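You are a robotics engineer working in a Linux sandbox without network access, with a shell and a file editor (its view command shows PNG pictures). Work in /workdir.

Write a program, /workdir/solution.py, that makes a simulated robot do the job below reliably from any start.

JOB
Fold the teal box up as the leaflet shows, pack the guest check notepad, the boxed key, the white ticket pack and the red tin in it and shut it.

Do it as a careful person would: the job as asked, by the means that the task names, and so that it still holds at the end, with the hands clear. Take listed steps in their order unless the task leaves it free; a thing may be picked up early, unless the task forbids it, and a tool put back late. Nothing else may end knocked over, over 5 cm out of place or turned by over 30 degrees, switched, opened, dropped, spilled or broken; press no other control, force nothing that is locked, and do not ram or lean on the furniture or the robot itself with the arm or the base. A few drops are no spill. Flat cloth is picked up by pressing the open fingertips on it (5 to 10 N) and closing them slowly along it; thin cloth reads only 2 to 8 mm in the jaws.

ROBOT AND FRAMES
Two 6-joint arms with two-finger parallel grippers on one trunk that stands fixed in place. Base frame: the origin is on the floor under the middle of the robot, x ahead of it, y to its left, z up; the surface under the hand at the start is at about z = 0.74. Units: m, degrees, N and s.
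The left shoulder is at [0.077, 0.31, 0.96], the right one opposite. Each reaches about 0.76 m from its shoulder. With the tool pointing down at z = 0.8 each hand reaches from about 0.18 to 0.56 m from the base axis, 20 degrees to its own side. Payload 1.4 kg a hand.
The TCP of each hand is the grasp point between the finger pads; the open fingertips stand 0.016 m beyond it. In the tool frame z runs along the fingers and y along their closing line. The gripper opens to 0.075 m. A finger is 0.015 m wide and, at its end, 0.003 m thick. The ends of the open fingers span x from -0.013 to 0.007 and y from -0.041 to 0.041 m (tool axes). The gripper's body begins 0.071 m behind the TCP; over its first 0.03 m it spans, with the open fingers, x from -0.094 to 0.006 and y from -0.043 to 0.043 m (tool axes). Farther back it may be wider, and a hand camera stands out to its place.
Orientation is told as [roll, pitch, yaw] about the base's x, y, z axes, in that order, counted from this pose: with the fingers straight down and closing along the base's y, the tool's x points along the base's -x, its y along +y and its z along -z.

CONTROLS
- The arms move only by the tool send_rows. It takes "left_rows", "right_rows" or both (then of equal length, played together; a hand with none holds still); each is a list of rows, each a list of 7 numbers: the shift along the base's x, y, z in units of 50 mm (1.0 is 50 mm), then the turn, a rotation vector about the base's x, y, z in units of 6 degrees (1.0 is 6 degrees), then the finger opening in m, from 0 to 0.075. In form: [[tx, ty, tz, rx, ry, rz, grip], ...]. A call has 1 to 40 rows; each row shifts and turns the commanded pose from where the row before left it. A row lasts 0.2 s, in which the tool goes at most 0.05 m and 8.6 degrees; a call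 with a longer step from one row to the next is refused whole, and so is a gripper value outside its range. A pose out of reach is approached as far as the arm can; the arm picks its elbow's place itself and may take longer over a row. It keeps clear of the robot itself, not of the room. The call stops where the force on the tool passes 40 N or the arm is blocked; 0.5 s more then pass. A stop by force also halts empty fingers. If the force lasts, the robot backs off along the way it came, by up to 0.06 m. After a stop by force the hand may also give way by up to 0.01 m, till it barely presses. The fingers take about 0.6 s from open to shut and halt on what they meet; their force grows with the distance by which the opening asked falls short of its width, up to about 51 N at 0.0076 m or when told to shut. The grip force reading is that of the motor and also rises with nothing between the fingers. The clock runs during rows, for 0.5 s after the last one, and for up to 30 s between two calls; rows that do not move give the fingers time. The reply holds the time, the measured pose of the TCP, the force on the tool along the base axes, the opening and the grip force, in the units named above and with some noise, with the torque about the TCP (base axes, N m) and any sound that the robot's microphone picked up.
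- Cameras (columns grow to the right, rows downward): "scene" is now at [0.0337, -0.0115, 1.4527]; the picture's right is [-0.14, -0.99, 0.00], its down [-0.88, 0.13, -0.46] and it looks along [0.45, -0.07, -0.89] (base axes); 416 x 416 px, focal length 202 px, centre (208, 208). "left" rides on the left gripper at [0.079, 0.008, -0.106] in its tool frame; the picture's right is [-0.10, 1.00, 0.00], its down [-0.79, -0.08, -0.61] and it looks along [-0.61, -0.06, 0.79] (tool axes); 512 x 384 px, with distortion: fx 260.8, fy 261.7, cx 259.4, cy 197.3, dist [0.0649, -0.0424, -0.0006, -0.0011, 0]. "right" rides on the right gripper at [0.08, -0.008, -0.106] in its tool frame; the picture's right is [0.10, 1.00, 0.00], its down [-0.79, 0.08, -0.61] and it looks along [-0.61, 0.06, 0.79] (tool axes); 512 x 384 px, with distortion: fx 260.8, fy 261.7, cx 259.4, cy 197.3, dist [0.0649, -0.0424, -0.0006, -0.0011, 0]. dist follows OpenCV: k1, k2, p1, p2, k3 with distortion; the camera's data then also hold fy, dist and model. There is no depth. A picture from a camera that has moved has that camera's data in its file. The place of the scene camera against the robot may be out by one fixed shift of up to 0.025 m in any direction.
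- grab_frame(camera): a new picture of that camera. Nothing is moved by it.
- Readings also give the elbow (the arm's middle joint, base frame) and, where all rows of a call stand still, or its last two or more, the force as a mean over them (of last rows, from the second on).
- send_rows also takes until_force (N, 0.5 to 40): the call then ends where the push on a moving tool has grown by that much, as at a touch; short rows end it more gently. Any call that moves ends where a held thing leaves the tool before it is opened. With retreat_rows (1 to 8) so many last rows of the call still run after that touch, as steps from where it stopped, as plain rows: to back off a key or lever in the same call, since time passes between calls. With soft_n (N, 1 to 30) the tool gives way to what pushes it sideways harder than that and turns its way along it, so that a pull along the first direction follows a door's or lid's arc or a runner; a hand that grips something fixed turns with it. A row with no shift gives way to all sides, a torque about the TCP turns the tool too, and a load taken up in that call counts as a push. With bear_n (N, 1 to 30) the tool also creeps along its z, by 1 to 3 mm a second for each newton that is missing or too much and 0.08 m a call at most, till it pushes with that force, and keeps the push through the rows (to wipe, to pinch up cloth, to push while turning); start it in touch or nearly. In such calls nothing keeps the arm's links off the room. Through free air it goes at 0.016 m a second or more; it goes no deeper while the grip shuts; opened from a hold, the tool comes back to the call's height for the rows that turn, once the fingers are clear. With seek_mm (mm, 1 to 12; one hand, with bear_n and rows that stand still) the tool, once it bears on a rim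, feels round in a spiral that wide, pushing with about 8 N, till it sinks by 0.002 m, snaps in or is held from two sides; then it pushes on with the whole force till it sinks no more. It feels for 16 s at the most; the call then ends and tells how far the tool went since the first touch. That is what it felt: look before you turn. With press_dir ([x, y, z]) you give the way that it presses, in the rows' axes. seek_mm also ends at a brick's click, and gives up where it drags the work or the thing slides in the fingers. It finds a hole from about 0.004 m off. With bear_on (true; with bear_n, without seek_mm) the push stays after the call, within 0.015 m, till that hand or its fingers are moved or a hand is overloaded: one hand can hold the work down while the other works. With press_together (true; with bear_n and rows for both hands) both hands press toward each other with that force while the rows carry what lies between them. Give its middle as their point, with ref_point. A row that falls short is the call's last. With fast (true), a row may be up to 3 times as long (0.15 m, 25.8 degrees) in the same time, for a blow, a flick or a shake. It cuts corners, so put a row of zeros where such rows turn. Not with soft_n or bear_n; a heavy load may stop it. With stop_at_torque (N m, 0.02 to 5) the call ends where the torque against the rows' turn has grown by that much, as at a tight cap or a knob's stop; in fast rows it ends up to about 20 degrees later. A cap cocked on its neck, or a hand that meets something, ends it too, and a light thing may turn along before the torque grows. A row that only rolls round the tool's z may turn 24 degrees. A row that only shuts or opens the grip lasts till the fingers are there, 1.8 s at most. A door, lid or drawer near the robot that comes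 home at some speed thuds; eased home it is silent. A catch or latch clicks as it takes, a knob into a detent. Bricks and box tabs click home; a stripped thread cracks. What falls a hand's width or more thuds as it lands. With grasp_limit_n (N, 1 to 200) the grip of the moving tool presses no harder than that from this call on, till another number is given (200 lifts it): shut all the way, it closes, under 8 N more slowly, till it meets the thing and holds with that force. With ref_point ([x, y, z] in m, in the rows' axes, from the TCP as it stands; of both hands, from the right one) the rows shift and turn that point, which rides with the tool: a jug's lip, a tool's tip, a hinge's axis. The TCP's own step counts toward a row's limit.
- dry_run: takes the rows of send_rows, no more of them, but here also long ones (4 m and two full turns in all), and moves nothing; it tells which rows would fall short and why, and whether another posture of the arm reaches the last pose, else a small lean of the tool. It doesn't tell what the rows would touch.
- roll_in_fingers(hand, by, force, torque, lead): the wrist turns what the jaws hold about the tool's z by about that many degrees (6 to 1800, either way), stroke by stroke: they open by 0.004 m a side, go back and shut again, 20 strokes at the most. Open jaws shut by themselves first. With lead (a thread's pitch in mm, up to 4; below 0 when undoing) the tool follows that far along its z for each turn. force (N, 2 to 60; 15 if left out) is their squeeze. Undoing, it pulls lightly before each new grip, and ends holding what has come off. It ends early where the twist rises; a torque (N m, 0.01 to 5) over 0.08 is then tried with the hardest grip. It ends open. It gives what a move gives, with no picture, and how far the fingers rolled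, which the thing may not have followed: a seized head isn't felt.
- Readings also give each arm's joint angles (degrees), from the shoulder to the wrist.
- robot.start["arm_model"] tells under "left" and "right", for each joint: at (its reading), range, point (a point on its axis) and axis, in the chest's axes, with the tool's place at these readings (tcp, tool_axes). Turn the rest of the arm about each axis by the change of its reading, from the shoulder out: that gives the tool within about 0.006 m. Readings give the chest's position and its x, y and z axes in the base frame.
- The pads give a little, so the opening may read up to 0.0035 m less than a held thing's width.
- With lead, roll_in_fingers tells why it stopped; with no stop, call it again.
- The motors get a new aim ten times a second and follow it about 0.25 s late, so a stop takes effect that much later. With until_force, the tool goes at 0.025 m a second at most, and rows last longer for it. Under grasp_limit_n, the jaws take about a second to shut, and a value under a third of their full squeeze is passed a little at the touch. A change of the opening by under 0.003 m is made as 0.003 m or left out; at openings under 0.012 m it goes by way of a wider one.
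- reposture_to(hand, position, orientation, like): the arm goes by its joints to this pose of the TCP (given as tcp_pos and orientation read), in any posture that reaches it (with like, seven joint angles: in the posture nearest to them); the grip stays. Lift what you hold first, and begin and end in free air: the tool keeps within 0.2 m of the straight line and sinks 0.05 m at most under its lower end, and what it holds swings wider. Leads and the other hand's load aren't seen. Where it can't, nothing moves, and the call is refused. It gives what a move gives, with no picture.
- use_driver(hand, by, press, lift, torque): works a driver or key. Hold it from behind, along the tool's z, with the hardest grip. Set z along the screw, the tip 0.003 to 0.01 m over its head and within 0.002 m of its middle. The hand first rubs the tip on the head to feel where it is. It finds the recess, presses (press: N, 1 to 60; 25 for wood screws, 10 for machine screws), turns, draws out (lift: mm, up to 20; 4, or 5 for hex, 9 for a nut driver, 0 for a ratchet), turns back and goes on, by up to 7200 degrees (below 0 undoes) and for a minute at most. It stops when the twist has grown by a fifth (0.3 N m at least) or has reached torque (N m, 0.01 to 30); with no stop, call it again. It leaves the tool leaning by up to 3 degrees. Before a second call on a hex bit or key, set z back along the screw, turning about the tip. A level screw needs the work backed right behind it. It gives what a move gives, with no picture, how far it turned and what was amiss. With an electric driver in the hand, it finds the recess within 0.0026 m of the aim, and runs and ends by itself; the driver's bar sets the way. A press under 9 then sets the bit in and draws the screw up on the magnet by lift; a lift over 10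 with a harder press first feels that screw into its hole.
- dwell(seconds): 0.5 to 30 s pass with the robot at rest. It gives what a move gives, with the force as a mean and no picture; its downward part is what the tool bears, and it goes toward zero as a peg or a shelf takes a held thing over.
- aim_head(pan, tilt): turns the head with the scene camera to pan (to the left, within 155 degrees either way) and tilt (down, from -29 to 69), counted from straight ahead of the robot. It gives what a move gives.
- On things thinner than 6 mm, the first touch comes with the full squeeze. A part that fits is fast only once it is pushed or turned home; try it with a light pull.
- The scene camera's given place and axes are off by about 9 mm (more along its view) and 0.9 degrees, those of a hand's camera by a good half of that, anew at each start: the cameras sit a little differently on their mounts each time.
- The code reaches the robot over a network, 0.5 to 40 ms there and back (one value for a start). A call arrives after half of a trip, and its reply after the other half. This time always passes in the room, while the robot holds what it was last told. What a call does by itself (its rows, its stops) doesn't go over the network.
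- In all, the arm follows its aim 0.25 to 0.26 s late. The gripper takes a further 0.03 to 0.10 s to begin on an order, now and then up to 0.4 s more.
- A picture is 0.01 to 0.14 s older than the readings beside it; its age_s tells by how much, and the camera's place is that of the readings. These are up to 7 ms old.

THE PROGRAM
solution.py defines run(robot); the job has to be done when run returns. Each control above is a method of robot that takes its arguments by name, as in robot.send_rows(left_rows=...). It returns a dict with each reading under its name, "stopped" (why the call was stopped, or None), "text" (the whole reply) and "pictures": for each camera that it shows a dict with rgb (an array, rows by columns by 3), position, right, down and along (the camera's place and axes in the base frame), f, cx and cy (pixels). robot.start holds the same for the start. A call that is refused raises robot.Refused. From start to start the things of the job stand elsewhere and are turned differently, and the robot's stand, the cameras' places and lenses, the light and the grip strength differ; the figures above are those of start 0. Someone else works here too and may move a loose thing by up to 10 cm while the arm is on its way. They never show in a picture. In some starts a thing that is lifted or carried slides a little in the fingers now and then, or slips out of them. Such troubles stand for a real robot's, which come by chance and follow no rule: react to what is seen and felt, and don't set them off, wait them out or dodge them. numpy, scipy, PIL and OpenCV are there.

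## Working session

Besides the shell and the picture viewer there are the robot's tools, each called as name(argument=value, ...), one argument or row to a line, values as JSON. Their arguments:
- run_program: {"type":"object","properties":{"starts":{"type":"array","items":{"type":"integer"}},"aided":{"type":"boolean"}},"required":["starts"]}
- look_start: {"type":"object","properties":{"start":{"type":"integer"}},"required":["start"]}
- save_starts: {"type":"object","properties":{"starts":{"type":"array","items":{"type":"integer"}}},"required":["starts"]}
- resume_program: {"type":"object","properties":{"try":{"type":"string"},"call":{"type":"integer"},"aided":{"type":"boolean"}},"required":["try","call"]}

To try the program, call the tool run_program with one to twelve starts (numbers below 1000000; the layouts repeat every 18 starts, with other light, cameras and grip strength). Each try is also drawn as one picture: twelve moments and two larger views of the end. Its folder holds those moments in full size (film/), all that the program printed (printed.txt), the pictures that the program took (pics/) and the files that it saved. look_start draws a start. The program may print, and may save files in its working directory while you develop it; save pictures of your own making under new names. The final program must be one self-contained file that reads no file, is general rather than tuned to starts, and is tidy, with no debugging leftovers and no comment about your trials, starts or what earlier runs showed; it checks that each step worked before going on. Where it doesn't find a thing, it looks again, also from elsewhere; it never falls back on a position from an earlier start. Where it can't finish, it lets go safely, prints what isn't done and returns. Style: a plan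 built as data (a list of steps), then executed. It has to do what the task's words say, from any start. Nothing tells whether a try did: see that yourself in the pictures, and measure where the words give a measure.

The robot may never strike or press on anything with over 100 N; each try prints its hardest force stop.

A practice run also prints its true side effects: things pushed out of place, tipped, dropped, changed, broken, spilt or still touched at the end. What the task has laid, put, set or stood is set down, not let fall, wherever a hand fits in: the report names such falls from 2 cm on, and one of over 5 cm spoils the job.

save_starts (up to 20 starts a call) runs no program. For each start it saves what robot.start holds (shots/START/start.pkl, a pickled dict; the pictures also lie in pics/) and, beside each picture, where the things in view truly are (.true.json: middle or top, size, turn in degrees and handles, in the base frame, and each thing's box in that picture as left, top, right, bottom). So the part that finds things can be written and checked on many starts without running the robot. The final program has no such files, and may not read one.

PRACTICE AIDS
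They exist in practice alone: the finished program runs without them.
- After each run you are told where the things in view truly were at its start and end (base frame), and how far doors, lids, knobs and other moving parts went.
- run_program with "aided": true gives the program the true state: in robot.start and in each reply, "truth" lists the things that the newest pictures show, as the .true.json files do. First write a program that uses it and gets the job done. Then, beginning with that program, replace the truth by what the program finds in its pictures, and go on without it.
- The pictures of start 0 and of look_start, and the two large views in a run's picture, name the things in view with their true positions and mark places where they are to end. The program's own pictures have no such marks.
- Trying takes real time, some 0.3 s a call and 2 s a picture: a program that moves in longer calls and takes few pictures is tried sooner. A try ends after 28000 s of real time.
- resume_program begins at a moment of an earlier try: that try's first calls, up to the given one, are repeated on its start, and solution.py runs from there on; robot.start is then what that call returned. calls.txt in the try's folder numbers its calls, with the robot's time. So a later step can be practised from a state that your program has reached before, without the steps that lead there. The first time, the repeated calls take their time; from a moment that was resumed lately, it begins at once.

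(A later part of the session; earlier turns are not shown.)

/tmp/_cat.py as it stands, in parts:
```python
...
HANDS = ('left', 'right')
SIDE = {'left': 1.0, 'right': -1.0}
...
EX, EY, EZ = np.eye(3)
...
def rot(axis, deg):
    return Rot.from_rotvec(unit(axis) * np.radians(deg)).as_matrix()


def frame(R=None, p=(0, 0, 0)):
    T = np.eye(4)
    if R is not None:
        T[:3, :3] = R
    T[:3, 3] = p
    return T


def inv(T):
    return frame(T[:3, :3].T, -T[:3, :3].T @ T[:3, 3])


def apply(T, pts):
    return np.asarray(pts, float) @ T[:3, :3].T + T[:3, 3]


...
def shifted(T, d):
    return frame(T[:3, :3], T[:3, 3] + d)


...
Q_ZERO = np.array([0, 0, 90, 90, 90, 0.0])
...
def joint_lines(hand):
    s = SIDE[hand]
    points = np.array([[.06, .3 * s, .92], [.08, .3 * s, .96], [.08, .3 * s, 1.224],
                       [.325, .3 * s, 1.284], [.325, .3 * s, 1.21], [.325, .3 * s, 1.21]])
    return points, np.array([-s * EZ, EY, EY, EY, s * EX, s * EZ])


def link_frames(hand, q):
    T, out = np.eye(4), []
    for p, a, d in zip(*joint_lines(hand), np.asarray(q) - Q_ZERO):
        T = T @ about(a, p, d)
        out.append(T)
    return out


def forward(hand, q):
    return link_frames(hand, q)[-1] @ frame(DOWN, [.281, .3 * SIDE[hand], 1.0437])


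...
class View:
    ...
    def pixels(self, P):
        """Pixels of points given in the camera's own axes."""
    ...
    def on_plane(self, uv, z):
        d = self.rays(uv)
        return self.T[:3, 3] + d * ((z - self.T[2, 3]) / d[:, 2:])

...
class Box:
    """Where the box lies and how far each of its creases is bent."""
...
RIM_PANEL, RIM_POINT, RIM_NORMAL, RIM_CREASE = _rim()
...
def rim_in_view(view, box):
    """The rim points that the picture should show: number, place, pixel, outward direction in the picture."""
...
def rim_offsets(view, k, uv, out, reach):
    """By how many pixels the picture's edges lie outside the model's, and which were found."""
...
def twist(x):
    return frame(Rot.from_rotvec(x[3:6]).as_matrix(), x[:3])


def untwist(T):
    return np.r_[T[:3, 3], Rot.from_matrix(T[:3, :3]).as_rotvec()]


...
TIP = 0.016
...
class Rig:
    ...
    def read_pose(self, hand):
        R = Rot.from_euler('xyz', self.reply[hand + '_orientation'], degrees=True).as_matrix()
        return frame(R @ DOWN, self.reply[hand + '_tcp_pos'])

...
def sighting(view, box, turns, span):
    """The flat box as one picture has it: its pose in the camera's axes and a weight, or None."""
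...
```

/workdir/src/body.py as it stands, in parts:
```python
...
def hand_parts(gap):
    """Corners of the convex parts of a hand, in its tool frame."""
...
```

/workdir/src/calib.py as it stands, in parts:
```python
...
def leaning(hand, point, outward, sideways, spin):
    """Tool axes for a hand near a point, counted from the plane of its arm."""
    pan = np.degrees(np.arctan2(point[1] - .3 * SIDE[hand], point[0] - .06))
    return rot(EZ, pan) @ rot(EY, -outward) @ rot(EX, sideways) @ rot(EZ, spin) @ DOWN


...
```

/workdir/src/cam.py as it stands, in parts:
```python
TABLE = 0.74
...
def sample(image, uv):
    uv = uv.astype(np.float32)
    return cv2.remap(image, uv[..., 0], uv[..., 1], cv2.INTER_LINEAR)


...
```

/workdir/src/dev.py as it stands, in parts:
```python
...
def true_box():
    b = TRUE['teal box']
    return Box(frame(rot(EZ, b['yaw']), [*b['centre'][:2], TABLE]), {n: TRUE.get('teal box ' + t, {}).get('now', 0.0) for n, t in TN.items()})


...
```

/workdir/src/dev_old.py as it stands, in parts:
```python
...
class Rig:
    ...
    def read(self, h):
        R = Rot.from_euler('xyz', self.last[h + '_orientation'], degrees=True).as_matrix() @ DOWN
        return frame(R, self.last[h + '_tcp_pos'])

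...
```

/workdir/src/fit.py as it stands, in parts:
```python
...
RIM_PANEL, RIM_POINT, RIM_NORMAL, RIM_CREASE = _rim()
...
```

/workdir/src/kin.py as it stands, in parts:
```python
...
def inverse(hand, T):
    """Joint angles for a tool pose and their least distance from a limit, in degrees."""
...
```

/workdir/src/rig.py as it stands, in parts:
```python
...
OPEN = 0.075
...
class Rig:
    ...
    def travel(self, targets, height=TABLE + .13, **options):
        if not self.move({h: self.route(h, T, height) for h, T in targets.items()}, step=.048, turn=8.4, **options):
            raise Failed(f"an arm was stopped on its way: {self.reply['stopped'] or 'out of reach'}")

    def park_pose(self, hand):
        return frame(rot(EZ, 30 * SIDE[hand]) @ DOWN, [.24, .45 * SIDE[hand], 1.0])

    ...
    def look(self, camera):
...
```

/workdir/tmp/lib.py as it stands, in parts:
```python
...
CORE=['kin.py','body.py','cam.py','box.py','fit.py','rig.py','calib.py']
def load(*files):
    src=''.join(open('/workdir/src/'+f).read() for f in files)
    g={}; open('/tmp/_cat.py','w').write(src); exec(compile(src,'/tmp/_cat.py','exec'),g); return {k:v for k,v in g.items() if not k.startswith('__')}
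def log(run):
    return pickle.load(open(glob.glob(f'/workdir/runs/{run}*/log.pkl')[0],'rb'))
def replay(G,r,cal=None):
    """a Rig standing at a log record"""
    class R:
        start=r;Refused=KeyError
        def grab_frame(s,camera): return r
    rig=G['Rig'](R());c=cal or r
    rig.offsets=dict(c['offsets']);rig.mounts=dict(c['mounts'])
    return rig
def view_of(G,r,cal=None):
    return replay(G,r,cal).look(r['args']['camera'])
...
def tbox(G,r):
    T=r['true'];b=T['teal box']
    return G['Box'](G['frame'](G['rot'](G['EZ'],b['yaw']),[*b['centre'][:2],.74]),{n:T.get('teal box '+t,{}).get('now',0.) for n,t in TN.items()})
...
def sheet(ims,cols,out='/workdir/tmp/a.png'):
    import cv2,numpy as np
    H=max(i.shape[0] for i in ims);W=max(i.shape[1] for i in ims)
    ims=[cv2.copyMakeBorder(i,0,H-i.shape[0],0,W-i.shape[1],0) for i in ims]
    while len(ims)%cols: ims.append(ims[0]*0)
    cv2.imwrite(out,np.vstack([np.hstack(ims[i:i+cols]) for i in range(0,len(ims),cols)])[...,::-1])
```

View /workdir/tmp/a.png

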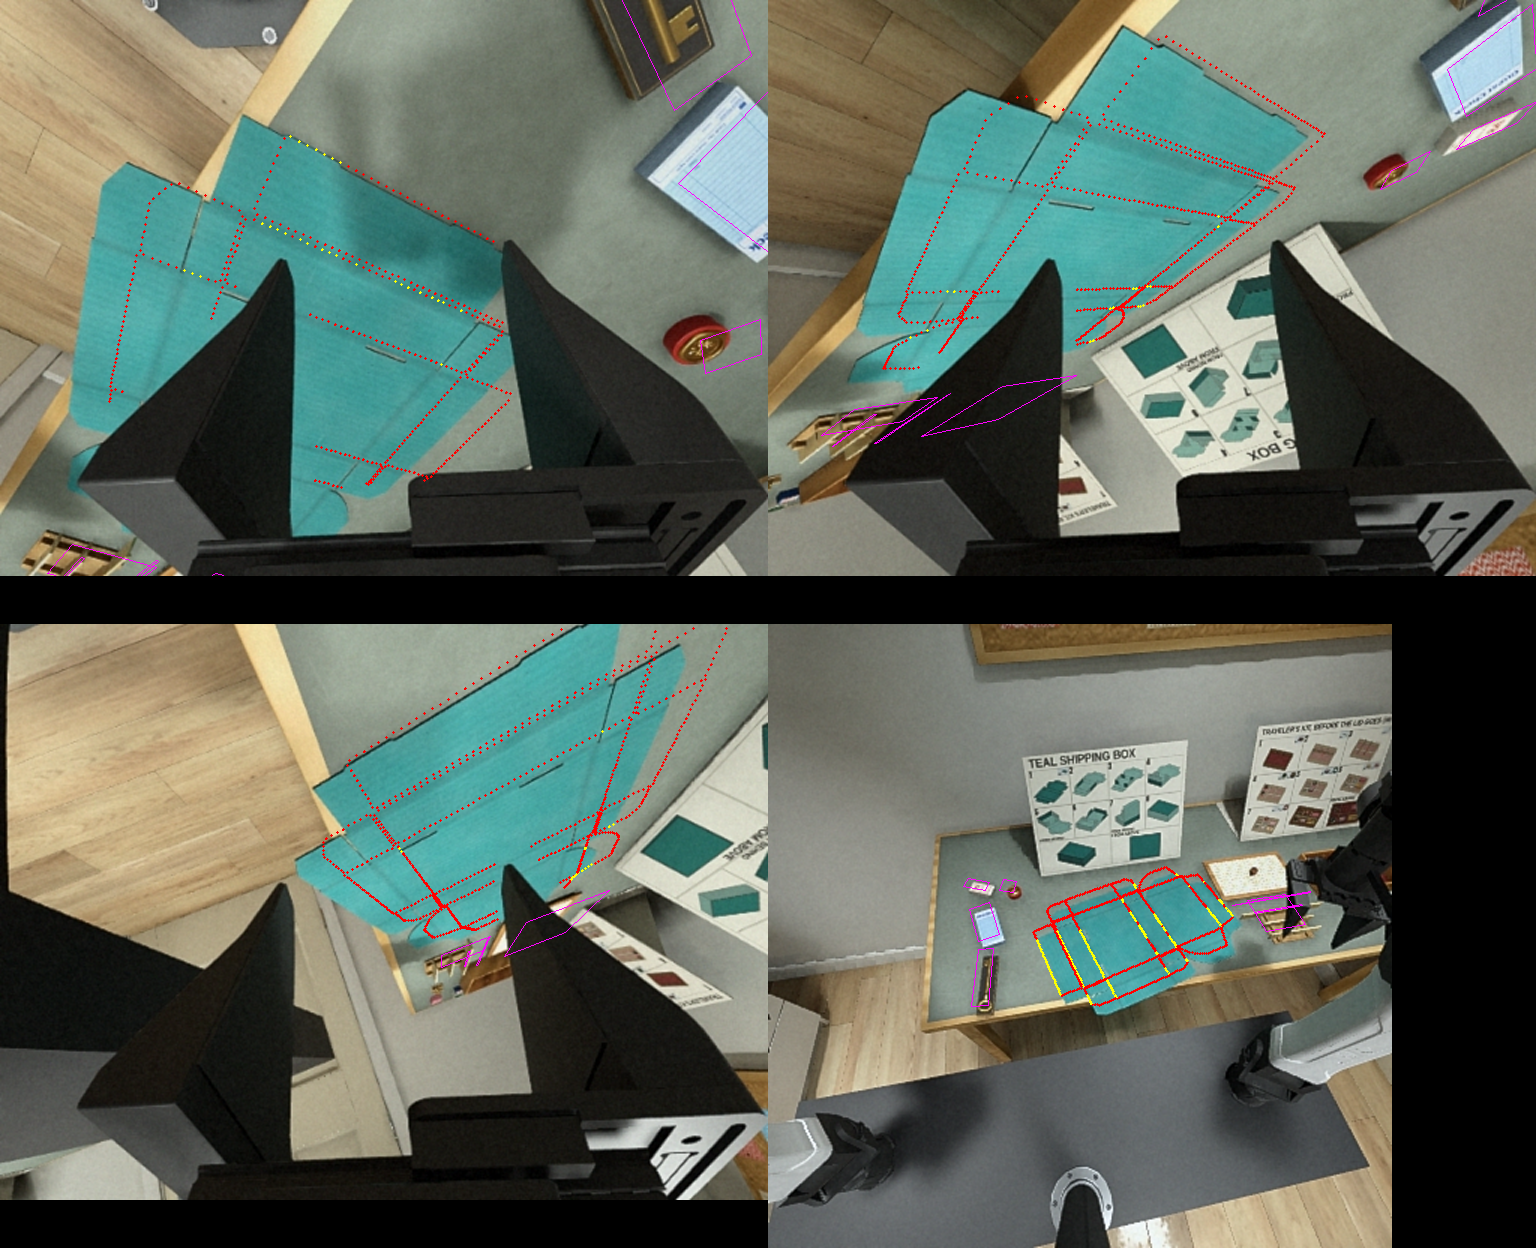

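```bash
cd /workdir/tmp; cat > c2.py <<'E'
from lib import *
G=load(*CORE);globals().update(G)
np.set_printoptions(precision=2,suppress=True,linewidth=200)
D=pickle.load(open('cal.pkl','rb'))
def torques(h,q):
    fr=link_frames(h,q);s=SIDE[h];pts,ax=joint_lines(h)
    com=[(1,[.08,.3*s,1.09],1.47),(2,[.2,.3*s,1.278],.98),(3,[.36,.3*s,1.27],.47),(4,[.325,.3*s,1.21],.4),(5,[.3,.3*s,1.14],.75)]
    t=np.zeros(6)
    for j in range(6):
        p=apply(fr[j],pts[j]);a=fr[j][:3,:3]@ax[j]
        for l,c,m in com:
            if l>=j: t[j]+=a@np.cross(apply(fr[l],c)-p,[0,0,-9.81*m])
    return t
for k in D:
  for h in HANDS:
    S=[d for d in D[k] if d['h']==h]
    for d in S: d['t']=torques(h,d['q'])
    for mode in('off','sag'):
        def errs(p):
            o=[]
            for d in S:
                dq=p[:6]*[1.2,1.2,1.2,3,3,3]
                if mode=='sag': dq=dq+d['t']*[0,.06,.1,.6,.6,.6]
                C=forward(h,d['q']+dq)@d['mount']@twist(p[6:12]*[.004,.004,.004,.007,.007,.007])
                o.append(untwist(inv(C@d['seen'])@shifted(d['B'],p[12:15]*[.03,.03,.0005])@frame(rot(EZ,p[15]*.3))))
            return np.array(o)
        s=least_squares(lambda p:np.r_[np.concatenate([d['W']@e for d,e in zip(S,errs(p))]),p],np.zeros(16));p=s.x
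        sd=np.sqrt(np.diag(np.linalg.inv(s.jac.T@s.jac)))
        print(k,h,mode,len(S),'chi2',round(2*s.cost),'prior',round(p@p),'off',p[:6]*[1.2,1.2,1.2,3,3,3],p[6:9]*4,'shift',p[12:14]*30,'+-',sd[12:14]*30)
E
python3 c2.py; cat ../shots/5/pics/000_right.true.json | head -c 300; python3 -c "
import pickle;d=pickle.load(open('../shots/5/start.pkl','rb'));print(d['text'][:1500])"
```

```text
012_start0 left off 7 chi2 80 prior 5 off [ 0.17 -0.51  1.18 -2.4   1.32  0.21] [4.44 0.72 1.68] shift [2.65 3.32] +- [3.11 2.18]
012_start0 left sag 7 chi2 64 prior 6 off [ 0.18 -1.01 -0.25 -1.7   1.18  0.23] [ 3.7  -1.28  4.45] shift [3.16 1.12] +- [3.12 2.18]
012_start0 right off 6 chi2 37 prior 18 off [ 0.44 -1.02  1.23 -2.1   1.82  2.26] [  2.38  -0.26 -12.03] shift [ 2.84 -2.37] +- [1.17 2.17]
012_start0 right sag 6 chi2 38 prior 14 off [ 0.59 -1.28 -0.42 -0.91  1.77  2.43] [ 1.8  -3.23 -9.19] shift [ 4.82 -1.73] +- [1.17 2.18]
012_start5 left off 7 chi2 154 prior 11 off [0.12 0.01 1.18 2.27 1.68 2.91] [-3.37 -0.5   7.25] shift [-16.23   0.73] +- [2.59 1.93]
012_start5 left sag 7 chi2 118 prior 11 off [ 0.19 -0.86  0.57  2.44  1.5   2.95] [-3.79 -2.03  8.28] shift [-17.3    0.63] +- [2.6  1.92]
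012_start5 right off 7 chi2 192 prior 19 off [-0.49 -0.62  2.    5.23  0.86 -4.59] [3.19 2.66 7.89] shift [-29.41  -7.91] +- [0.94 1.87]
012_start5 right sag 7 chi2 148 prior 20 off [-0.45 -1.18  1.24  5.58  0.74 -4.57] [3.21 1.2  8.73] shift [-29.95  -7.75] +- [0.94 1.86]
012_start8 left off 6 chi2 109 prior 8 off [-0.47  0.83  0.18 -2.18  0.56  0.09] [-3.61  6.3   6.69] shift [8.96 2.95] +- [3.65 1.82]
012_start8 left sag 6 chi2 65 prior 7 off [-0.43 -0.23 -0.31 -2.02  0.56  0.15] [-3.47  4.12  8.32] shift [8.83 3.45] +- [3.65 1.82]
012_start8 right off 7 chi2 106 prior 14 off [ 0.91 -0.88  0.8  -1.83  2.01  0.74] [-4.53  5.23 10.76] shift [ 4.89 -0.89] +- [0.87 1.8 ]
012_start8 right sag 7 chi2 109 prior 14 off [ 0.95 -1.3   0.07 -1.37  1.93  0.78] [-4.53  3.82 11.35] shift [ 4.11 -0.68] +- [0.86 1.8 ]
012_start9 left off 6 chi2 148 prior 5 off [-0.27  0.11  1.17 -0.97  0.59 -1.81] [-3.01  4.27  0.1 ] shift [-0.93  4.12] +- [3.35 2.31]
012_start9 left sag 6 chi2 124 prior 4 off [-0.25 -0.48  0.01 -0.65  0.49 -1.83] [-2.58  2.23  1.47] shift [0.04 3.32] +- [3.35 2.31]
012_start9 right off 7 chi2 87 prior 7 off [ 0.34 -0.33  0.27 -0.3   0.25  3.6 ] [ 4.2  -2.73 -5.92] shift [-1.58  3.53] +- [0.77 2.34]
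012_start9 right sag 7 chi2 71 prior 8 off [ 0.24 -0.95 -0.43  0.12  0.1   3.44] [ 4.25 -4.6  -5.2 ] shift [-1.92  3.2 ] +- [0.77 2.34]
{"time_s": 0.0, "things": [{"name": "teal box", "centre": [0.424, -0.185, 0.741], "size": [0.202, 0.149, 0.002], "yaw": -167.0, "tilt": 0, "foot_top_z": [0.74, 0.742], "box": [117, 67, 259, 219]}, {"name": "guest check notepad", "centre": [0.521, 0.139, 0.748], "size": [0.054, 0.108, 0.016], "yaw": clock: 0.0
left_tcp_pos: [0.3031, 0.1417, 0.9761]
left_orientation: [0.0, -0.3, 0.0]
left_contact_force: [0.3, -0.1, -0.2]
left_wrist_torque: [0.0, 0.03, -0.02]
left_finger_gap: 0.0749
left_grip_force: 0.1
left_joint angles: [28.9, 11.9, 0.0, 92.2, 75.6, 90.1, 28.9]
left_elbow: [0.125, 0.264, 1.218]
right_tcp_pos: [0.3221, -0.0891, 0.9496]
right_orientation: [-0.1, -0.1, -0.1]
right_contact_force: [-0.5, 0.3, -1.4]
right_wrist_torque: [0.0, 0.0, -0.01]
right_finger_gap: 0.0749
right_grip_force: 0.1
right_joint angles: [34.6, 22.2, 0.0, 84.8, 72.9, 90.1, 34.7]
right_elbow: [0.159, -0.2319, 1.2039]
chest position: [-0.0, 0.0001, 0.96]
chest axes: [[1.0, 0.0, 0.0], [0.0, 1.0, 0.0], [0.0, 0.0, 1.0]]
head pan, tilt: [-8.1, 60.3]
```

```bash
cd /workdir/tmp; cat > c5.py <<'E'
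from lib import *
G=load(*CORE);globals().update(G)
np.set_printoptions(precision=2,suppress=True,linewidth=200)
for run in sys.argv[1:]:
  L=log(run)
  for h in HANDS:
    C=[]
    for i,r in enumerate(L):
        if r['control']=='grab_frame' and r['args']['camera']==h:
            v=view_of(G,r,L[-1]);s=sighting(v,tbox(G,r),range(-12,13,3),.06)
            if not s: continue
            b=Box(v.T@s[1]);k,P,uv,out=rim_in_view(v,b);o,f=rim_offsets(v,k,uv,out,4)
            C.append((v,s[1],apply(inv(b.T),P[f]),(uv+out*o[:,None])[f],out[f],k[f]))
    for free in(0,1):
        def res(p):
            return [(((v.pixels(apply(T@twist(p[5+6*j:11+6*j]*.01),P))-v.c)*(1+free*p[0]*.01)+v.c+free*p[1:3]-tg)*n).sum(1)-p[3]*~RIM_CREASE[k] for j,(v,T,P,tg,n,k) in enumerate(C)]
        s=least_squares(lambda p:np.r_[np.concatenate(res(p)),p*.1],np.zeros(5+6*len(C)),loss='cauchy',f_scale=.5)
        print(run,h,free,round(s.cost,1),'f% cx cy bias',s.x[:4],'med',np.median(abs(np.concatenate(res(s.x)))).round(3))
E
python3 c5.py 012_start0 012_start5 012_start8 012_start9
```

```text
012_start0 left 0 171.6 f% cx cy bias [0.   0.   0.   0.16] med 0.239
012_start0 left 1 167.0 f% cx cy bias [-0.87 -0.17 -0.29  0.09] med 0.22
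012_start0 right 0 101.5 f% cx cy bias [ 0.    0.    0.   -0.02] med 0.261
012_start0 right 1 100.9 f% cx cy bias [ 1.25 -0.24  1.92  0.02] med 0.265
012_start5 left 0 318.9 f% cx cy bias [0.   0.   0.   0.23] med 0.303
012_start5 left 1 306.9 f% cx cy bias [-1.    0.39  1.42  0.09] med 0.284
012_start5 right 0 278.8 f% cx cy bias [0.   0.   0.   0.12] med 0.277
012_start5 right 1 276.6 f% cx cy bias [-0.43 -0.52 -0.07  0.1 ] med 0.273
012_start8 left 0 165.8 f% cx cy bias [0.  0.  0.  0.2] med 0.258
012_start8 left 1 158.3 f% cx cy bias [-1.34 -0.7  -1.06  0.12] med 0.248
012_start8 right 0 259.7 f% cx cy bias [0.   0.   0.   0.24] med 0.262
012_start8 right 1 257.8 f% cx cy bias [ 0.09  0.7  -0.03  0.24] med 0.26
012_start9 left 0 141.9 f% cx cy bias [ 0.    0.    0.   -0.01] med 0.211
012_start9 left 1 137.7 f% cx cy bias [-0.53 -0.33  0.42 -0.09] med 0.2
012_start9 right 0 245.7 f% cx cy bias [0.   0.   0.   0.16] med 0.318
012_start9 right 1 243.2 f% cx cy bias [-0.68  0.23 -1.62  0.14] med 0.312
```

```bash
cd /workdir; cat > src/e8.py <<'E'


def main(rig):
    rig.travel({h: rig.park_pose(h) for h in HANDS})
    rig.look('scene')
    box = true_box()
    rng = np.random.default_rng(1)
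    lens = rig.look('right')
    rim = apply(box.T, RIM_POINT[~RIM_CREASE])
    mount = inv(lens.tool) @ lens.told
    n = 0
    while n < 45:
        x, y, z = rng.uniform([.2, -.5, .08], [.56, .1, .25])
        T = frame(leaning('right', (x, y), *rng.uniform([-35, -50, -105], [45, 50, 105])), (x, y, TABLE + z))
        body = apply(T, np.vstack(hand_parts(OPEN)))
        if inverse('right', T)[1] < 8 or body[:, 0].max() > rim[:, 0].max() or body[:, 2].min() < TABLE + .05 or np.hypot(*apply(T, (0, 0, -.2))[:2]) < .2:
            continue
        P = apply(inv(T @ mount), rim)
        if np.mean(sample(lens.free, lens.pixels(P)[None])[0] > 0) < .5:
            continue
        n += 1
        try:
            rig.travel({'right': T}, rest=3)
        except Failed:
            continue
        rig.look('right')
E
./build.sh kin.py body.py cam.py box.py fit.py rig.py calib.py dev.py e8.py
```

```text
(no output)
```

run_program(
  starts=[5],
  aided=true,
)

```text
start 5: the program ran to its end; ended at 193 s after 91 calls; force stops 0; side effects: none; picture: runs/013_start5/film.png
truly, at the start (base frame, m): teal box middle [0.424, -0.185, 0.741], turned -167.0 degrees; guest check notepad middle [0.521, 0.139, 0.748], turned -79.0 degrees; teal box inside top [0.424, -0.186, 0.742], turned -167.0 degrees; boxed key middle [0.365, 0.148, 0.748], turned 172.0 degrees; white ticket pack middle [0.651, 0.155, 0.748], turned 156.0 degrees; red tin middle [0.628, 0.068, 0.748], turned -110.0 degrees; teal box right front ear middle [0.276, -0.116, 0.741], turned to -0.0 degrees (shut 90.0, open 0.0); teal box front wall middle [0.4, -0.085, 0.741], turned to -0.0 degrees (shut 90.0, open 0.0); teal box wall top middle [0.393, -0.056, 0.741], turned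 to -0.0 degrees (shut 90.0, open 0.0); teal box inner wall middle [0.387, -0.028, 0.741], turned to -0.0 degrees (shut 90.0, open 0.0); teal box right side middle [0.299, -0.214, 0.741], turned to 0.0 degrees (shut 90.0, open 0.0); teal box left front ear middle [0.525, -0.057, 0.741], turned to -0.0 degrees (shut 90.0, open 0.0); teal box right back ear middle [0.322, -0.313, 0.741], turned to 0.0 degrees (shut 90.0, open 0.0); teal box back wall middle [0.447, -0.284, 0.741], turned to -0.0 degrees (shut 90.0, open 0.0); teal box left side middle [0.549, -0.155, 0.741], turned to 0.0 degrees (shut 90.0, open 0.0); teal box left back ear middle [0.572, -0.254, 0.741], turned to 0.0 degrees (shut 90.0, open 0.0)
truly, at the end (base frame, m): teal box middle [0.424, -0.185, 0.741], turned -167.0 degrees; guest check notepad middle [0.521, 0.139, 0.748], turned -79.0 degrees; teal box inside top [0.424, -0.186, 0.742], turned -167.0 degrees; boxed key middle [0.365, 0.148, 0.748], turned 172.0 degrees; white ticket pack middle [0.651, 0.155, 0.748], turned 156.0 degrees; red tin middle [0.628, 0.068, 0.748], turned -110.0 degrees; teal box right back ear middle [0.322, -0.313, 0.741], turned to 0.0 degrees (shut 90.0, open 0.0); teal box right side middle [0.299, -0.214, 0.741], turned to 0.0 degrees (shut 90.0, open 0.0); teal box right lid wing middle [0.355, -0.411, 0.741], turned to 0.0 degrees (shut 90.0, open 0.0); teal box back wall middle [0.447, -0.284, 0.741], turned to -0.0 degrees (shut 90.0, open 0.0); teal box right front ear middle [0.276, -0.116, 0.741], turned to -0.0 degrees (shut 90.0, open 0.0); teal box lid middle [0.47, -0.38, 0.741], turned to 0.0 degrees (shut 90.0, open 0.0); teal box front wall middle [0.4, -0.085, 0.741], turned to -0.0 degrees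 (shut 90.0, open 0.0); teal box lid flap middle [0.492, -0.472, 0.741], turned to -0.0 degrees (shut 90.0, open 0.0); teal box wall top middle [0.393, -0.056, 0.741], turned to -0.0 degrees (shut 90.0, open 0.0); teal box inner wall middle [0.387, -0.028, 0.741], turned to -0.0 degrees (shut 90.0, open 0.0)
truly, parts that move: teal box right front ear turns from 90 (shut) to 0 (open) degrees: -0 at the start, -0 to -0 on the way, -0 at the end; teal box front wall turns from 90 (shut) to 0 (open) degrees: -0 at the start, -0 to -0 on the way, -0 at the end; teal box wall top turns from 90 (shut) to 0 (open) degrees: -0 at the start, -0 to -0 on the way, -0 at the end; teal box inner wall turns from 90 (shut) to 0 (open) degrees: -0 at the start, -0 to -0 on the way, -0 at the end; teal box right side turns from 90 (shut) to 0 (open) degrees: 0 at the start, 0 to 0 on the way, 0 at the end; teal box left front ear turns from 90 (shut) to 0 (open) degrees: -0 at the start, -0 to -0 on the way, -0 at the end; teal box right back ear turns from 90 (shut) to 0 (open) degrees: 0 at the start, 0 to 0 on the way, 0 at the end; teal box back wall turns from 90 (shut) to 0 (open) degrees: -0 at the start, -0 to -0 on the way, -0 at the end
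  ! 52 ['travel', 'main', 'run'] None ["right hand out of reach, approached as far as the arm can: row 4 (row 4: the arm would meet the robot's body; short by 0.011 m and 2.0 degrees)"]
  ! 91 ['travel', 'main', 'run'] None ["right hand out of reach, approached as far as the arm can: row 7 (row 7: the arm would meet the robot's body; short by 0.018 m and 7.0 degrees)"]
```

```bash
cd /workdir/tmp; cat > c6.py <<'E'
from lib import *
G=load(*CORE);globals().update(G)
np.set_printoptions(precision=2,suppress=True,linewidth=220)
exec(open('c2.py').read().split("D=pickle.load(open('cal.pkl','rb'))")[1].split('for k in D')[0])
L=log('013');cal=log('012_start5')[-1];S=[];h='right'
for i,r in enumerate(L):
    if r['control']=='grab_frame' and r['args']['camera']==h and i>3:
        v=view_of(G,r,cal);B=tbox(G,r);s=sighting(v,B,range(-6,7,3),.06)
        if s is None: continue
        q=inverse(h,v.tool)[0]
        S.append(dict(q=q,mount=inv(v.tool)@v.told,seen=s[1],W=s[2],B=B.T,lag=inverse(h,r['aim'][h])[0]-q,t=torques(h,q),qr=np.array(r[h+'_joint angles'])[[0,1,3,4,5,6]]))
print(len(S),'q vs read',np.std([d['q']-d['qr'] for d in S],0),np.mean([d['q']-d['qr'] for d in S],0))
pickle.dump(S,open('s13.pkl','wb'))
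E
python3 c6.py; cat > c7.py <<'E'
from lib import *
G=load(*CORE);globals().update(G)
np.set_printoptions(precision=2,suppress=True,linewidth=220)
S=pickle.load(open('s13.pkl','rb'));h='right'
terms=dict(sag=lambda d:d['t']*[0,.3,.3,1,1,1],bl=lambda d:np.tanh(d['t']/.05),gain=lambda d:(d['q']-Q_ZERO)*.02,lag=lambda d:np.tanh(d['lag']/.1)*.5,sin=lambda d:np.sin(np.radians(d['q'])),cos=lambda d:np.cos(np.radians(d['q'])))
for shift in(1,0):
  for mode in([],['scale'],['sag'],['bl'],['gain'],['lag'],['sin','cos'],['links'],['sag','bl','lag'],['sag','bl','lag','gain']):
    def errs(p):
        o=[]
        for d in S:
            dq=p[:6]*[1.2,1.2,1.2,3,3,3];X=np.eye(4);seen=d['seen'].copy()
            for j,m in enumerate(mode):
                a=p[16+6*j:22+6*j]
                if m in terms: dq=dq+a*terms[m](d)
                if m=='scale': seen[:3,3]*=1+a[0]*.03
                if m=='links':
                    F=link_frames(h,d['q']);X=frame(None,.01*(F[0][:3,:3]@[a[0],a[1],0]+F[1][:3,2]*a[2]+F[2][:3,0]*a[3]+F[3][:3,2]*a[4]+F[4][:3,0]*a[5]))
            C=X@forward(h,d['q']+dq)@d['mount']@twist(p[6:12]*[.004,.004,.004,.007,.007,.007])
            o.append(untwist(inv(C@seen)@shifted(d['B'],p[12:15]*[.0005+.03*shift,.0005+.03*shift,.0005])@frame(rot(EZ,p[15]*.3))))
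        return np.array(o)
    s=least_squares(lambda p:np.r_[np.concatenate([d['W']@e for d,e in zip(S,errs(p))]),p],np.zeros(16+6*len(mode)),loss='soft_l1',f_scale=3);p=s.x
    print(mode,'chi2',round(2*s.cost),'off',p[:6]*[1.2,1.2,1.2,3,3,3],p[6:9]*4,'shift',p[12:14]*30*shift,p[16:])
E
python3 c7.py
```

```text
43 q vs read [0.05 0.05 0.05 0.05 0.05 0.06] [-0.01  0.01 -0.01  0.   -0.   -0.01]
[] chi2 1020 off [-0.42 -0.47  1.42  5.79  0.75 -4.69] [1.93 1.85 6.53] shift [-29.34  -7.6 ] []
['scale'] chi2 979 off [-0.41 -0.38  1.08  6.01  0.75 -4.69] [1.84 1.6  5.18] shift [-28.07  -6.98] [0.26 0.   0.   0.   0.   0.  ]
['sag'] chi2 936 off [-0.44 -0.86  1.47  6.    0.75 -4.73] [1.8  3.2  5.58] shift [-29.53  -7.83] [-0.    0.13 -0.06  0.13 -0.67  1.16]
['bl'] chi2 971 off [-0.43 -0.47  0.78  5.84  0.76 -4.71] [1.83 2.06 6.47] shift [-28.97  -7.77] [-0.    0.06  0.54  0.06 -0.08  0.12]
['gain'] chi2 875 off [-0.42 -0.42  1.28  5.89  0.76 -4.74] [1.81 3.82 4.5 ] shift [-28.63  -7.87] [-0.2  -0.01 -0.16 -0.05  0.42 -0.03]
['lag'] chi2 948 off [-0.44 -0.42  1.27  5.85  0.74 -4.74] [1.76 2.08 6.47] shift [-28.68  -7.89] [-0.09 -0.09 -0.01 -0.13  0.25  0.06]
['sin', 'cos'] chi2 856 off [-0.12 -0.41  1.52  5.7   0.65 -4.71] [1.74 3.87 4.56] shift [-28.64  -8.11] [-0.25  0.   -0.16  0.11  0.11 -0.05 -0.41 -0.05  0.33  0.22 -0.52 -0.1 ]
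['links'] chi2 943 off [-0.43  0.04  0.6   6.04  0.75 -4.7 ] [1.77 2.86 5.47] shift [-30.89  -7.78] [-0.21  0.01 -0.02 -0.07 -0.02 -0.2 ]
['sag', 'bl', 'lag'] chi2 870 off [-0.44 -0.78  0.78  6.01  0.75 -4.76] [1.64 3.24 5.42] shift [-29.26  -8.11] [ 0.    0.14 -0.01 -0.1  -0.67  0.98 -0.   -0.03  0.54  0.08  0.03  0.05 -0.1  -0.13  0.   -0.11  0.15  0.12]
['sag', 'bl', 'lag', 'gain'] chi2 778 off [-0.42  1.18  0.71  5.74  0.75 -4.77] [1.76 3.56 4.45] shift [-28.71  -8.05] [ 0.   -0.95  0.23  0.48  0.58  1.16  0.   -0.03  0.49  0.02  0.02 -0.07 -0.12 -0.11  0.   -0.14  0.14  0.16 -0.16  1.96 -0.14  0.45  0.59 -0.05]
[] chi2 1398 off [ 0.7  -0.43  1.28  5.88  0.75 -4.67] [1.96 1.66 6.93] shift [-0. -0.] []
['scale'] chi2 1335 off [ 0.59 -0.33  0.88  6.14  0.74 -4.67] [1.82 1.39 5.22] shift [-0. -0.] [0.32 0.   0.   0.   0.   0.  ]
['sag'] chi2 1317 off [ 0.72 -0.76  1.35  6.09  0.75 -4.71] [1.84 2.91 6.09] shift [-0. -0.] [-0.    0.11 -0.09  0.15 -0.67  1.18]
['bl'] chi2 1345 off [ 0.73 -0.41  0.69  5.93  0.76 -4.68] [1.86 1.89 6.88] shift [-0. -0.] [ 0.    0.05  0.48  0.06 -0.09  0.12]
['gain'] chi2 1244 off [ 0.74 -0.32  1.01  6.04  0.75 -4.72] [1.86 3.48 5.03] shift [-0. -0.] [-0.23 -0.03 -0.13 -0.05  0.42 -0.04]
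['lag'] chi2 1319 off [ 0.73 -0.37  1.1   5.95  0.73 -4.72] [1.78 1.87 6.92] shift [-0. -0.] [-0.09 -0.1   0.   -0.13  0.26  0.05]
['sin', 'cos'] chi2 1227 off [ 1.08 -0.3   1.21  5.9   0.67 -4.68] [1.81 3.52 5.09] shift [-0. -0.] [-0.3  -0.02 -0.14  0.07  0.08 -0.06 -0.41 -0.04  0.28  0.19 -0.52 -0.1 ]
['links'] chi2 1339 off [ 0.72  0.04  0.56  6.08  0.75 -4.68] [1.79 2.41 6.21] shift [-0. -0.] [-0.18  0.01 -0.01 -0.04  0.03 -0.2 ]
['sag', 'bl', 'lag'] chi2 1250 off [ 0.77 -0.68  0.69  6.11  0.74 -4.74] [1.67 2.94 5.96] shift [-0. -0.] [-0.    0.12 -0.03 -0.08 -0.65  0.93  0.   -0.03  0.48  0.08  0.02  0.06 -0.1  -0.14  0.01 -0.11  0.16  0.11]
['sag', 'bl', 'lag', 'gain'] chi2 1148 off [ 0.77  1.21  0.49  5.89  0.75 -4.75] [1.8  3.24 4.99] shift [-0. -0.] [-0.   -0.89  0.26  0.39  0.55  1.15  0.   -0.04  0.34  0.03  0.02 -0.1  -0.12 -0.12  0.01 -0.13  0.16  0.16 -0.21  1.82 -0.11  0.4   0.58 -0.06]
```

```bash
cd /workdir/tmp; cat > c8.py <<'E'
from lib import *
G=load(*CORE);globals().update(G)
np.set_printoptions(precision=2,suppress=True,linewidth=220)
def finger_ends(views, gap):
    """Pixels of the two fingertips: the ends of what stays dark in all of a hand's pictures."""
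    view = views[0]
    light = np.percentile([v.smooth[..., 1] for v in views], 60, axis=0)
    ends = []
    for side in (-1, 1):
        u, v = np.round(view.pixels(apply(inv(view.told) @ view.tool, [.002, side * (gap / 2 + .0015), TIP]))).astype(int)
        patch = cv2.resize(light[v - 35:v + 35, u - 30:u + 30], None, fx=4, fy=4, interpolation=cv2.INTER_CUBIC)
        labels, _ = ndimage.label(patch < np.mean(np.percentile(patch, (3, 60))))
        rows, columns = np.nonzero(labels == np.bincount(labels[-1][labels[-1] > 0]).argmax())
        end = rows < rows.min() + 20
        ends.append([u - 30 + (columns[end].mean() - 1.5) / 4, v - 35 + (rows[end].mean() - 1.5) / 4])
    return np.array(ends)
ims=[]
for run in('013','012_start5','012_start0','012_start8','012_start9'):
  L=log(run)
  for h in HANDS:
    V=[view_of(G,r) for r in L if r['control']=='grab_frame' and r['args']['camera']==h][:12]
    if not V: continue
    e=finger_ends(V,.075)
    M=np.mean([untwist(inv(v.tool)@v.told) for v in V],0);M=twist(M)
    mt=L[-1]['mounts'][h] if run!='013' else twist(np.r_[.00193,.00185,.00653,0,0,0])
    v=V[0];v.T=M@mt
    print(run,h,e.ravel(),'on z=.014:',(v.on_plane(e,.014)*1000).ravel(),untwist(mt)*[1e3,1e3,1e3,57,57,57])
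    light=np.percentile([v.rgb for v in V],60,axis=0).astype(np.uint8)
    for p in e[:1 if h=='left' else 2]:
        u,w=p.astype(int);im=cv2.resize(light[w-20:w+30,u-25:u+25],None,fx=4,fy=4,interpolation=cv2.INTER_CUBIC);cv2.circle(im,(int((p[0]-u+25.5)*4),int((p[1]-w+20.5)*4)),2,(255,0,0),-1);ims.append(im)
sheet(ims,7)
E
python3 c8.py
```

```text
013 right [180.17 155.33 333.68 168.91] on z=.014: [  6.81 -37.7   14.     6.61  40.09  14.  ] [1.93 1.85 6.53 0.   0.   0.  ]
012_start5 left [187.08 175.   339.48 162.44] on z=.014: [  2.86 -41.26  14.     2.81  37.58  14.  ] [-3.45  0.47  7.6  -0.44 -0.1  -0.05]
012_start5 right [180.17 155.5  333.66 168.92] on z=.014: [  3.14 -36.24  14.     3.67  41.27  14.  ] [ 4.01  2.93  8.89 -0.47 -0.34 -0.47]
012_start0 left [173.44 176.22 323.   162.16] on z=.014: [  3.34 -41.48  14.     4.03  38.93  14.  ] [3.74 1.77 2.45 0.27 0.42 0.21]
012_start0 right [191.83 171.7  327.82 184.2 ] on z=.014: [  3.03 -38.8   14.     2.89  40.44  14.  ] [  2.54  -1.05 -10.24   0.17  -0.64  -0.5 ]
012_start8 left [186.27 167.9  343.5  153.69] on z=.014: [  1.88 -42.51  14.     2.4   39.35  14.  ] [-3.86  6.2   7.06 -0.02 -0.19 -0.04]
012_start8 right [188.18 150.04 345.83 163.68] on z=.014: [  4.47 -38.86  14.     4.24  40.24  14.  ] [-3.78  5.7  10.04 -0.25  0.19  0.26]
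012_start9 left [186.06 171.44 333.33 159.69] on z=.014: [  3.61 -41.38  14.     2.64  38.87  14.  ] [-2.56  4.11  0.21  0.24  0.31  0.36]
012_start9 right [181.72 170.96 320.89 181.97] on z=.014: [  4.61 -38.39  14.     4.67  39.87  14.  ] [ 4.05 -2.72 -5.86 -0.44  0.27  0.18]
```

View /workdir/tmp/a.png

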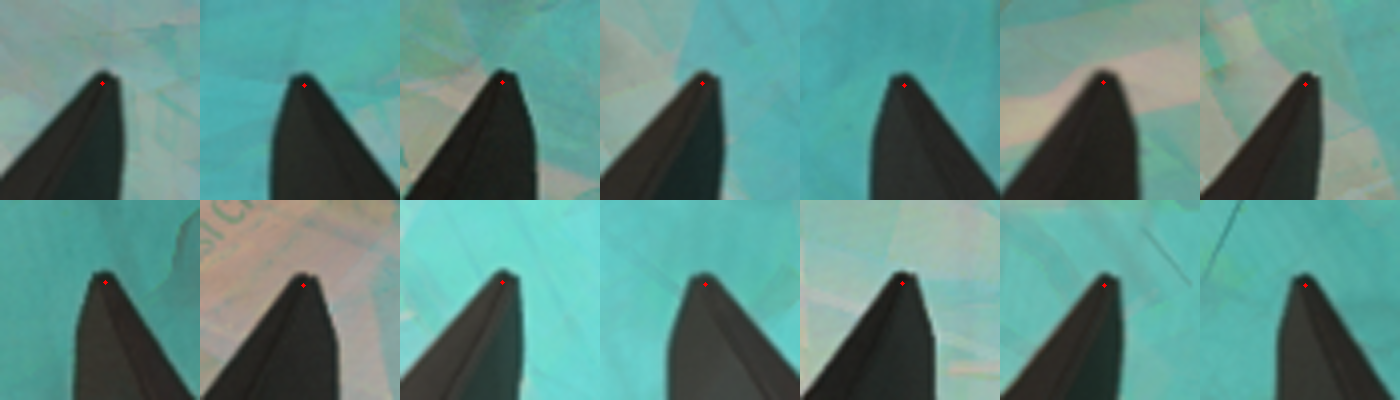

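```bash
cd /workdir/tmp; cat > c9.py <<'E'
from lib import *
G=load(*CORE);globals().update(G)
np.set_printoptions(precision=3,suppress=True,linewidth=220)
def pts(h,q):
    links,(points,_)=link_frames(h,q),joint_lines(h)
    T=forward(h,q)
    return dict(elbow=apply(links[2],points[2]),wrist=apply(links[3],points[3]),hub=apply(links[5],points[5]),cam=apply(T,[.085,0,-.115]),tcp=T[:3,3])
for run in('013','012_start8','012_start9'):
    for i,r in enumerate(log(run)):
        if 'meet' in r['text']:
            h='left' if 'left hand out' in r['text'] else 'right';rig=replay(G,r);q=inverse(h,rig.read_pose(h))[0]
            print(run,h,q.round(),pts(h,q))
L=log('013');m=[]
for r in L:
    q=inverse('right',replay(G,r).read_pose('right'))[0];P=pts('right',q)
    m.append([np.hypot(*P['wrist'][:2]),np.hypot(*P['hub'][:2]),np.linalg.norm(P['hub']-[.06,-.3,.93]),np.linalg.norm(P['cam']-[.06,-.3,.9]),q[2]])
print(np.sort(m,0)[:8:2], np.sort(m,0)[-8::2,4])
E
python3 c9.py
```

```text
013 right [-24. -31. 144.  41.  68. -15.] {'elbow': array([-0.047, -0.253,  1.186]), 'wrist': array([ 0.181, -0.353,  1.146]), 'hub': array([ 0.212, -0.366,  1.079]), 'cam': array([ 0.129, -0.342,  0.97 ]), 'tcp': array([ 0.262, -0.332,  0.918])}
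013 right [ 20. -13. 142.  40. 118.   5.] {'elbow': array([ 0.023, -0.313,  1.217]), 'wrist': array([ 0.237, -0.235,  1.109]), 'hub': array([ 0.249, -0.231,  1.036]), 'cam': array([ 0.144, -0.285,  0.963]), 'tcp': array([ 0.259, -0.306,  0.881])}
012_start8 left [ 76.  48.  66.  79. 108. -13.] {'elbow': array([0.112, 0.09 , 1.136]), 'wrist': array([ 0.171, -0.151,  1.09 ]), 'hub': array([ 0.167, -0.135,  1.018]), 'cam': array([0.178, 0.003, 1.008]), 'tcp': array([ 0.207, -0.046,  0.877])}
012_start9 left [ 76.  49.  64.  78. 107. -11.] {'elbow': array([0.112, 0.087, 1.133]), 'wrist': array([ 0.17 , -0.155,  1.091]), 'hub': array([ 0.167, -0.14 ,  1.018]), 'cam': array([ 0.174, -0.003,  1.003]), 'tcp': array([ 0.204, -0.055,  0.874])}
[[ 0.256  0.259  0.131  0.106 53.545]
 [ 0.264  0.265  0.154  0.119 74.649]
 [ 0.267  0.266  0.157  0.125 79.749]
 [ 0.271  0.268  0.208  0.13  82.676]] [153.062 160.731 163.313 165.975]
```

```bash
cd /workdir; cat src/e4.py src/e5.py; cat runs/009*/printed.txt | cut -c1-220 | head -30
```

```text
def main(rig):
    np.set_printoptions(precision=4, suppress=True)
    s = 1
    rig.move(right=frame(DOWN, [.35, -.25, .9]))
    for F, depth, t0 in ((7, -.04, -2), (10, -.05, -2), (14, -.06, -2)):
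        rig.shot('right')
        B = true_box(rig) @ frame(None, [.004, 0, 0])
        Bm = B[:3, :3]
        def RR(tilt):
            return Bm @ rot(EY, -s * tilt) @ rot(EZ, 90) @ DOWN
        sgn = np.sign((RR(0).T @ Bm @ EX)[1]) * s
        def P(x, z, tilt, g):
            return tip(RR(tilt), apply(B, [s * x, 0, z]), (0, -sgn * g / 2, .016))
        def show(tag):
            g = rig.last['right_finger_gap']
            T = inv(B) @ rig.pose('right')
            rig.shot('right')
            t = truth(rig)
            print(tag, 'in', apply(T, (0, -sgn * g / 2, .016))[::2], 'out', apply(T, (0, sgn * g / 2, .016))[::2], 'side', t['teal box right side']['now'], t['teal box']['centre'], rig.last['right_contact_force'], g, rig.last['right_grip_force'])
            return t['teal box right side']['now']
        rig.move(right=P(.087, .04, t0, .075), grip={'right': .075}, rest=1)
        rig.move(right=P(.087, depth, t0, .075), step=.01, rest=2)
        show('down')
        rig.move(right=P(.088, depth, t0, .070), grip={'right': 0.0}, grasp_limit_n=F, rest=5)
        show('squeeze')
        for t in (3, 6, 9, 12, 16, 22, 30):
            rig.move(right=P(.088, depth, t, rig.last['right_finger_gap']), turn=3)
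            a = show(f'tilt {t}')
            if a < 1:
                break
        rig.move(right=P(.085, .01, t, .075), grip={'right': .075}, rest=3)
        rig.move(right=P(.085, .08, 0, .075))
        if show('open') > 3:
            break


def main(rig):
    np.set_printoptions(precision=4, suppress=True)
    s = 1
    S = {}
    def look():
        rig.shot('right')
        S['B'] = true_box(rig) @ frame(None, [.004, 0, 0])
    look()
    def RR(tilt):
        return S['B'][:3, :3] @ rot(EY, -s * tilt) @ rot(EZ, 90) @ DOWN
    sgn = np.sign((RR(0).T @ S['B'][:3, :3] @ EX)[1]) * s
    def P(x, z, tilt, g):
        return tip(RR(tilt), apply(S['B'], [s * x, 0, z]), (0, -sgn * g / 2, .016))
    def show(tag):
        g = rig.last['right_finger_gap']
        T = inv(S['B']) @ rig.pose('right')
        rig.shot('right')
        t = truth(rig)
        print(tag, 't', rig.last['clock'], 'in', apply(T, (0, -sgn * g / 2, .016))[::2], 'side', t['teal box right side']['now'], t['teal box']['centre'], t['teal box']['tilt'], rig.last['right_contact_force'], g, rig.last['right_grip_force'])
        return t['teal box right side']['now']
    show('start')
    for k in range(2):
        rig.move(right=P(.087, .04, -2, .075), grip={'right': .075}, rest=1)
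        rig.move(right=P(.087, -.04, -2, .075), step=.01, rest=2)
        rig.move(right=P(.088, -.04, -2, .065), grip={'right': 0.0}, grasp_limit_n=12, rest=5)
        show('squeeze')
        for t in (15, 30):
            rig.move(right=P(.088, -.04, t, rig.last['right_finger_gap']), turn=3)
            show(f'tilt {t}')
        if rig.last['right_finger_gap'] < .01:
            break
        rig.move(right=P(.09, .0, 30, .075), grip={'right': .075}, rest=3)
        show('open')
        rig.move(right=P(.085, .04, 0, .075))
        show('up')
        look()
    rig.move(right=P(.094, -.02, -2, .075), grip={'right': .075}, step=.01, rest=1)
    for g in (.05, .04, .03, .02, .01, 0):
        rig.move(right=P(.094, -.02, -2, g), grip={'right': g}, grasp_limit_n=30, rest=2)
        show(f'close {g}')
    for t in (0, 20, 40, 50):
        look()
        rig.move(right=P(.099, .003, 0, 0), grip={'right': 0.0}, step=.005, rest=2)
        rig.move(right=P(.099, .003, t, 0), grip={'right': 0.0}, step=.01, rest=2)
        show(f'tilt {t}')
        rig.move(right=P(.09, .006, t, .07), grip={'right': .07}, step=.01, rest=1)
        rig.move(right=P(.085, .006, 0, .07), step=.01, rest=1)
        show('open')
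    for k in range(2):
        rig.robot.dwell(seconds=15)
        show('later')
down in [0.0885 0.0018] out [ 0.1635 -0.0001] side 0.1 [0.387, -0.188, 0.741] [-4.0, 0.4, 15.9] 0.075 0.1
squeeze in [0.092  0.0019] out [0.1609 0.0002] side 0.2 [0.389, -0.188, 0.741] [-1.3, -0.3, 14.3] 0.0689 7.6
tilt 3 in [0.0925 0.0017] out [0.1609 0.0058] side 6.1 [0.389, -0.188, 0.741] [0.8, 0.6, 16.2] 0.0686 7.0
tilt 6 in [0.0926 0.002 ] out [0.1607 0.0096] side 10.0 [0.389, -0.188, 0.741] [1.8, 1.4, 16.0] 0.0686 6.5
tilt 9 in [0.0925 0.0015] out [0.1598 0.0133] side 14.5 [0.389, -0.188, 0.741] [-1.4, 1.6, 18.9] 0.0683 5.0
tilt 12 in [0.1029 0.0011] out [0.131  0.0071] side 1.4 [0.398, -0.192, 0.741] [-7.1, 1.2, 18.3] 0.0288 1.0
tilt 16 in [0.1121 0.0007] out [0.1121 0.0007] side 1.6 [0.408, -0.195, 0.741] [-6.1, 1.0, 16.5] 0.0 7.2
tilt 22 in [0.1117 0.0007] out [0.1117 0.0007] side 1.6 [0.408, -0.195, 0.741] [-5.1, 0.1, 16.7] 0.0 6.9
tilt 30 in [0.1118 0.0008] out [0.1118 0.0008] side 1.6 [0.409, -0.195, 0.741] [-4.6, 1.0, 13.5] 0.0 6.8
open in [0.083  0.0826] out [0.1578 0.0824] side 1.6 [0.4, -0.192, 0.741] [-5.3, -0.8, -1.1] 0.0748 0.1
down in [0.0889 0.002 ] out [0.1634 0.0001] side 1.6 [0.4, -0.192, 0.741] [-4.5, 0.0, 16.9] 0.0745 0.1
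squeeze in [0.0907 0.002 ] out [0.1613 0.0002] side 1.6 [0.402, -0.192, 0.741] [0.5, 0.9, 17.5] 0.0706 6.1
tilt 3 in [0.094  0.0017] out [0.1604 0.0064] side 8.7 [0.402, -0.192, 0.741] [-1.0, 1.2, 19.3] 0.0666 11.2
tilt 6 in [0.0939 0.0016] out [0.1599 0.0095] side 12.1 [0.402, -0.192, 0.741] [-2.5, 0.7, 19.8] 0.0664 10.2
tilt 9 in [0.0939 0.0015] out [0.1589 0.0135] side 16.6 [0.402, -0.192, 0.741] [-0.8, 2.2, 21.7] 0.0661 8.8
tilt 12 in [0.0941 0.0012] out [0.1581 0.0167] side 20.7 [0.402, -0.192, 0.741] [-3.3, 1.2, 22.6] 0.0658 7.1
tilt 16 in [0.0987 0.0012] out [0.1563 0.0206] side 25.1 [0.402, -0.192, 0.741] [-5.2, 1.5, 21.4] 0.0608 6.4
tilt 22 in [0.1075 0.0011] out [0.1541 0.0244] side 29.8 [0.402, -0.192, 0.741] [-8.2, -0.2, 20.4] 0.0521 8.9
tilt 30 in [0.1189 0.002 ] out [0.1586 0.0336] side 41.1 [0.413, -0.193, 0.741] [-3.4, 0.9, 18.0] 0.0507 12.5
open in [0.0815 0.0824] out [0.156  0.0823] side 11.8 [0.403, -0.189, 0.741] [-6.1, -0.5, -0.4] 0.0745 0.1
```

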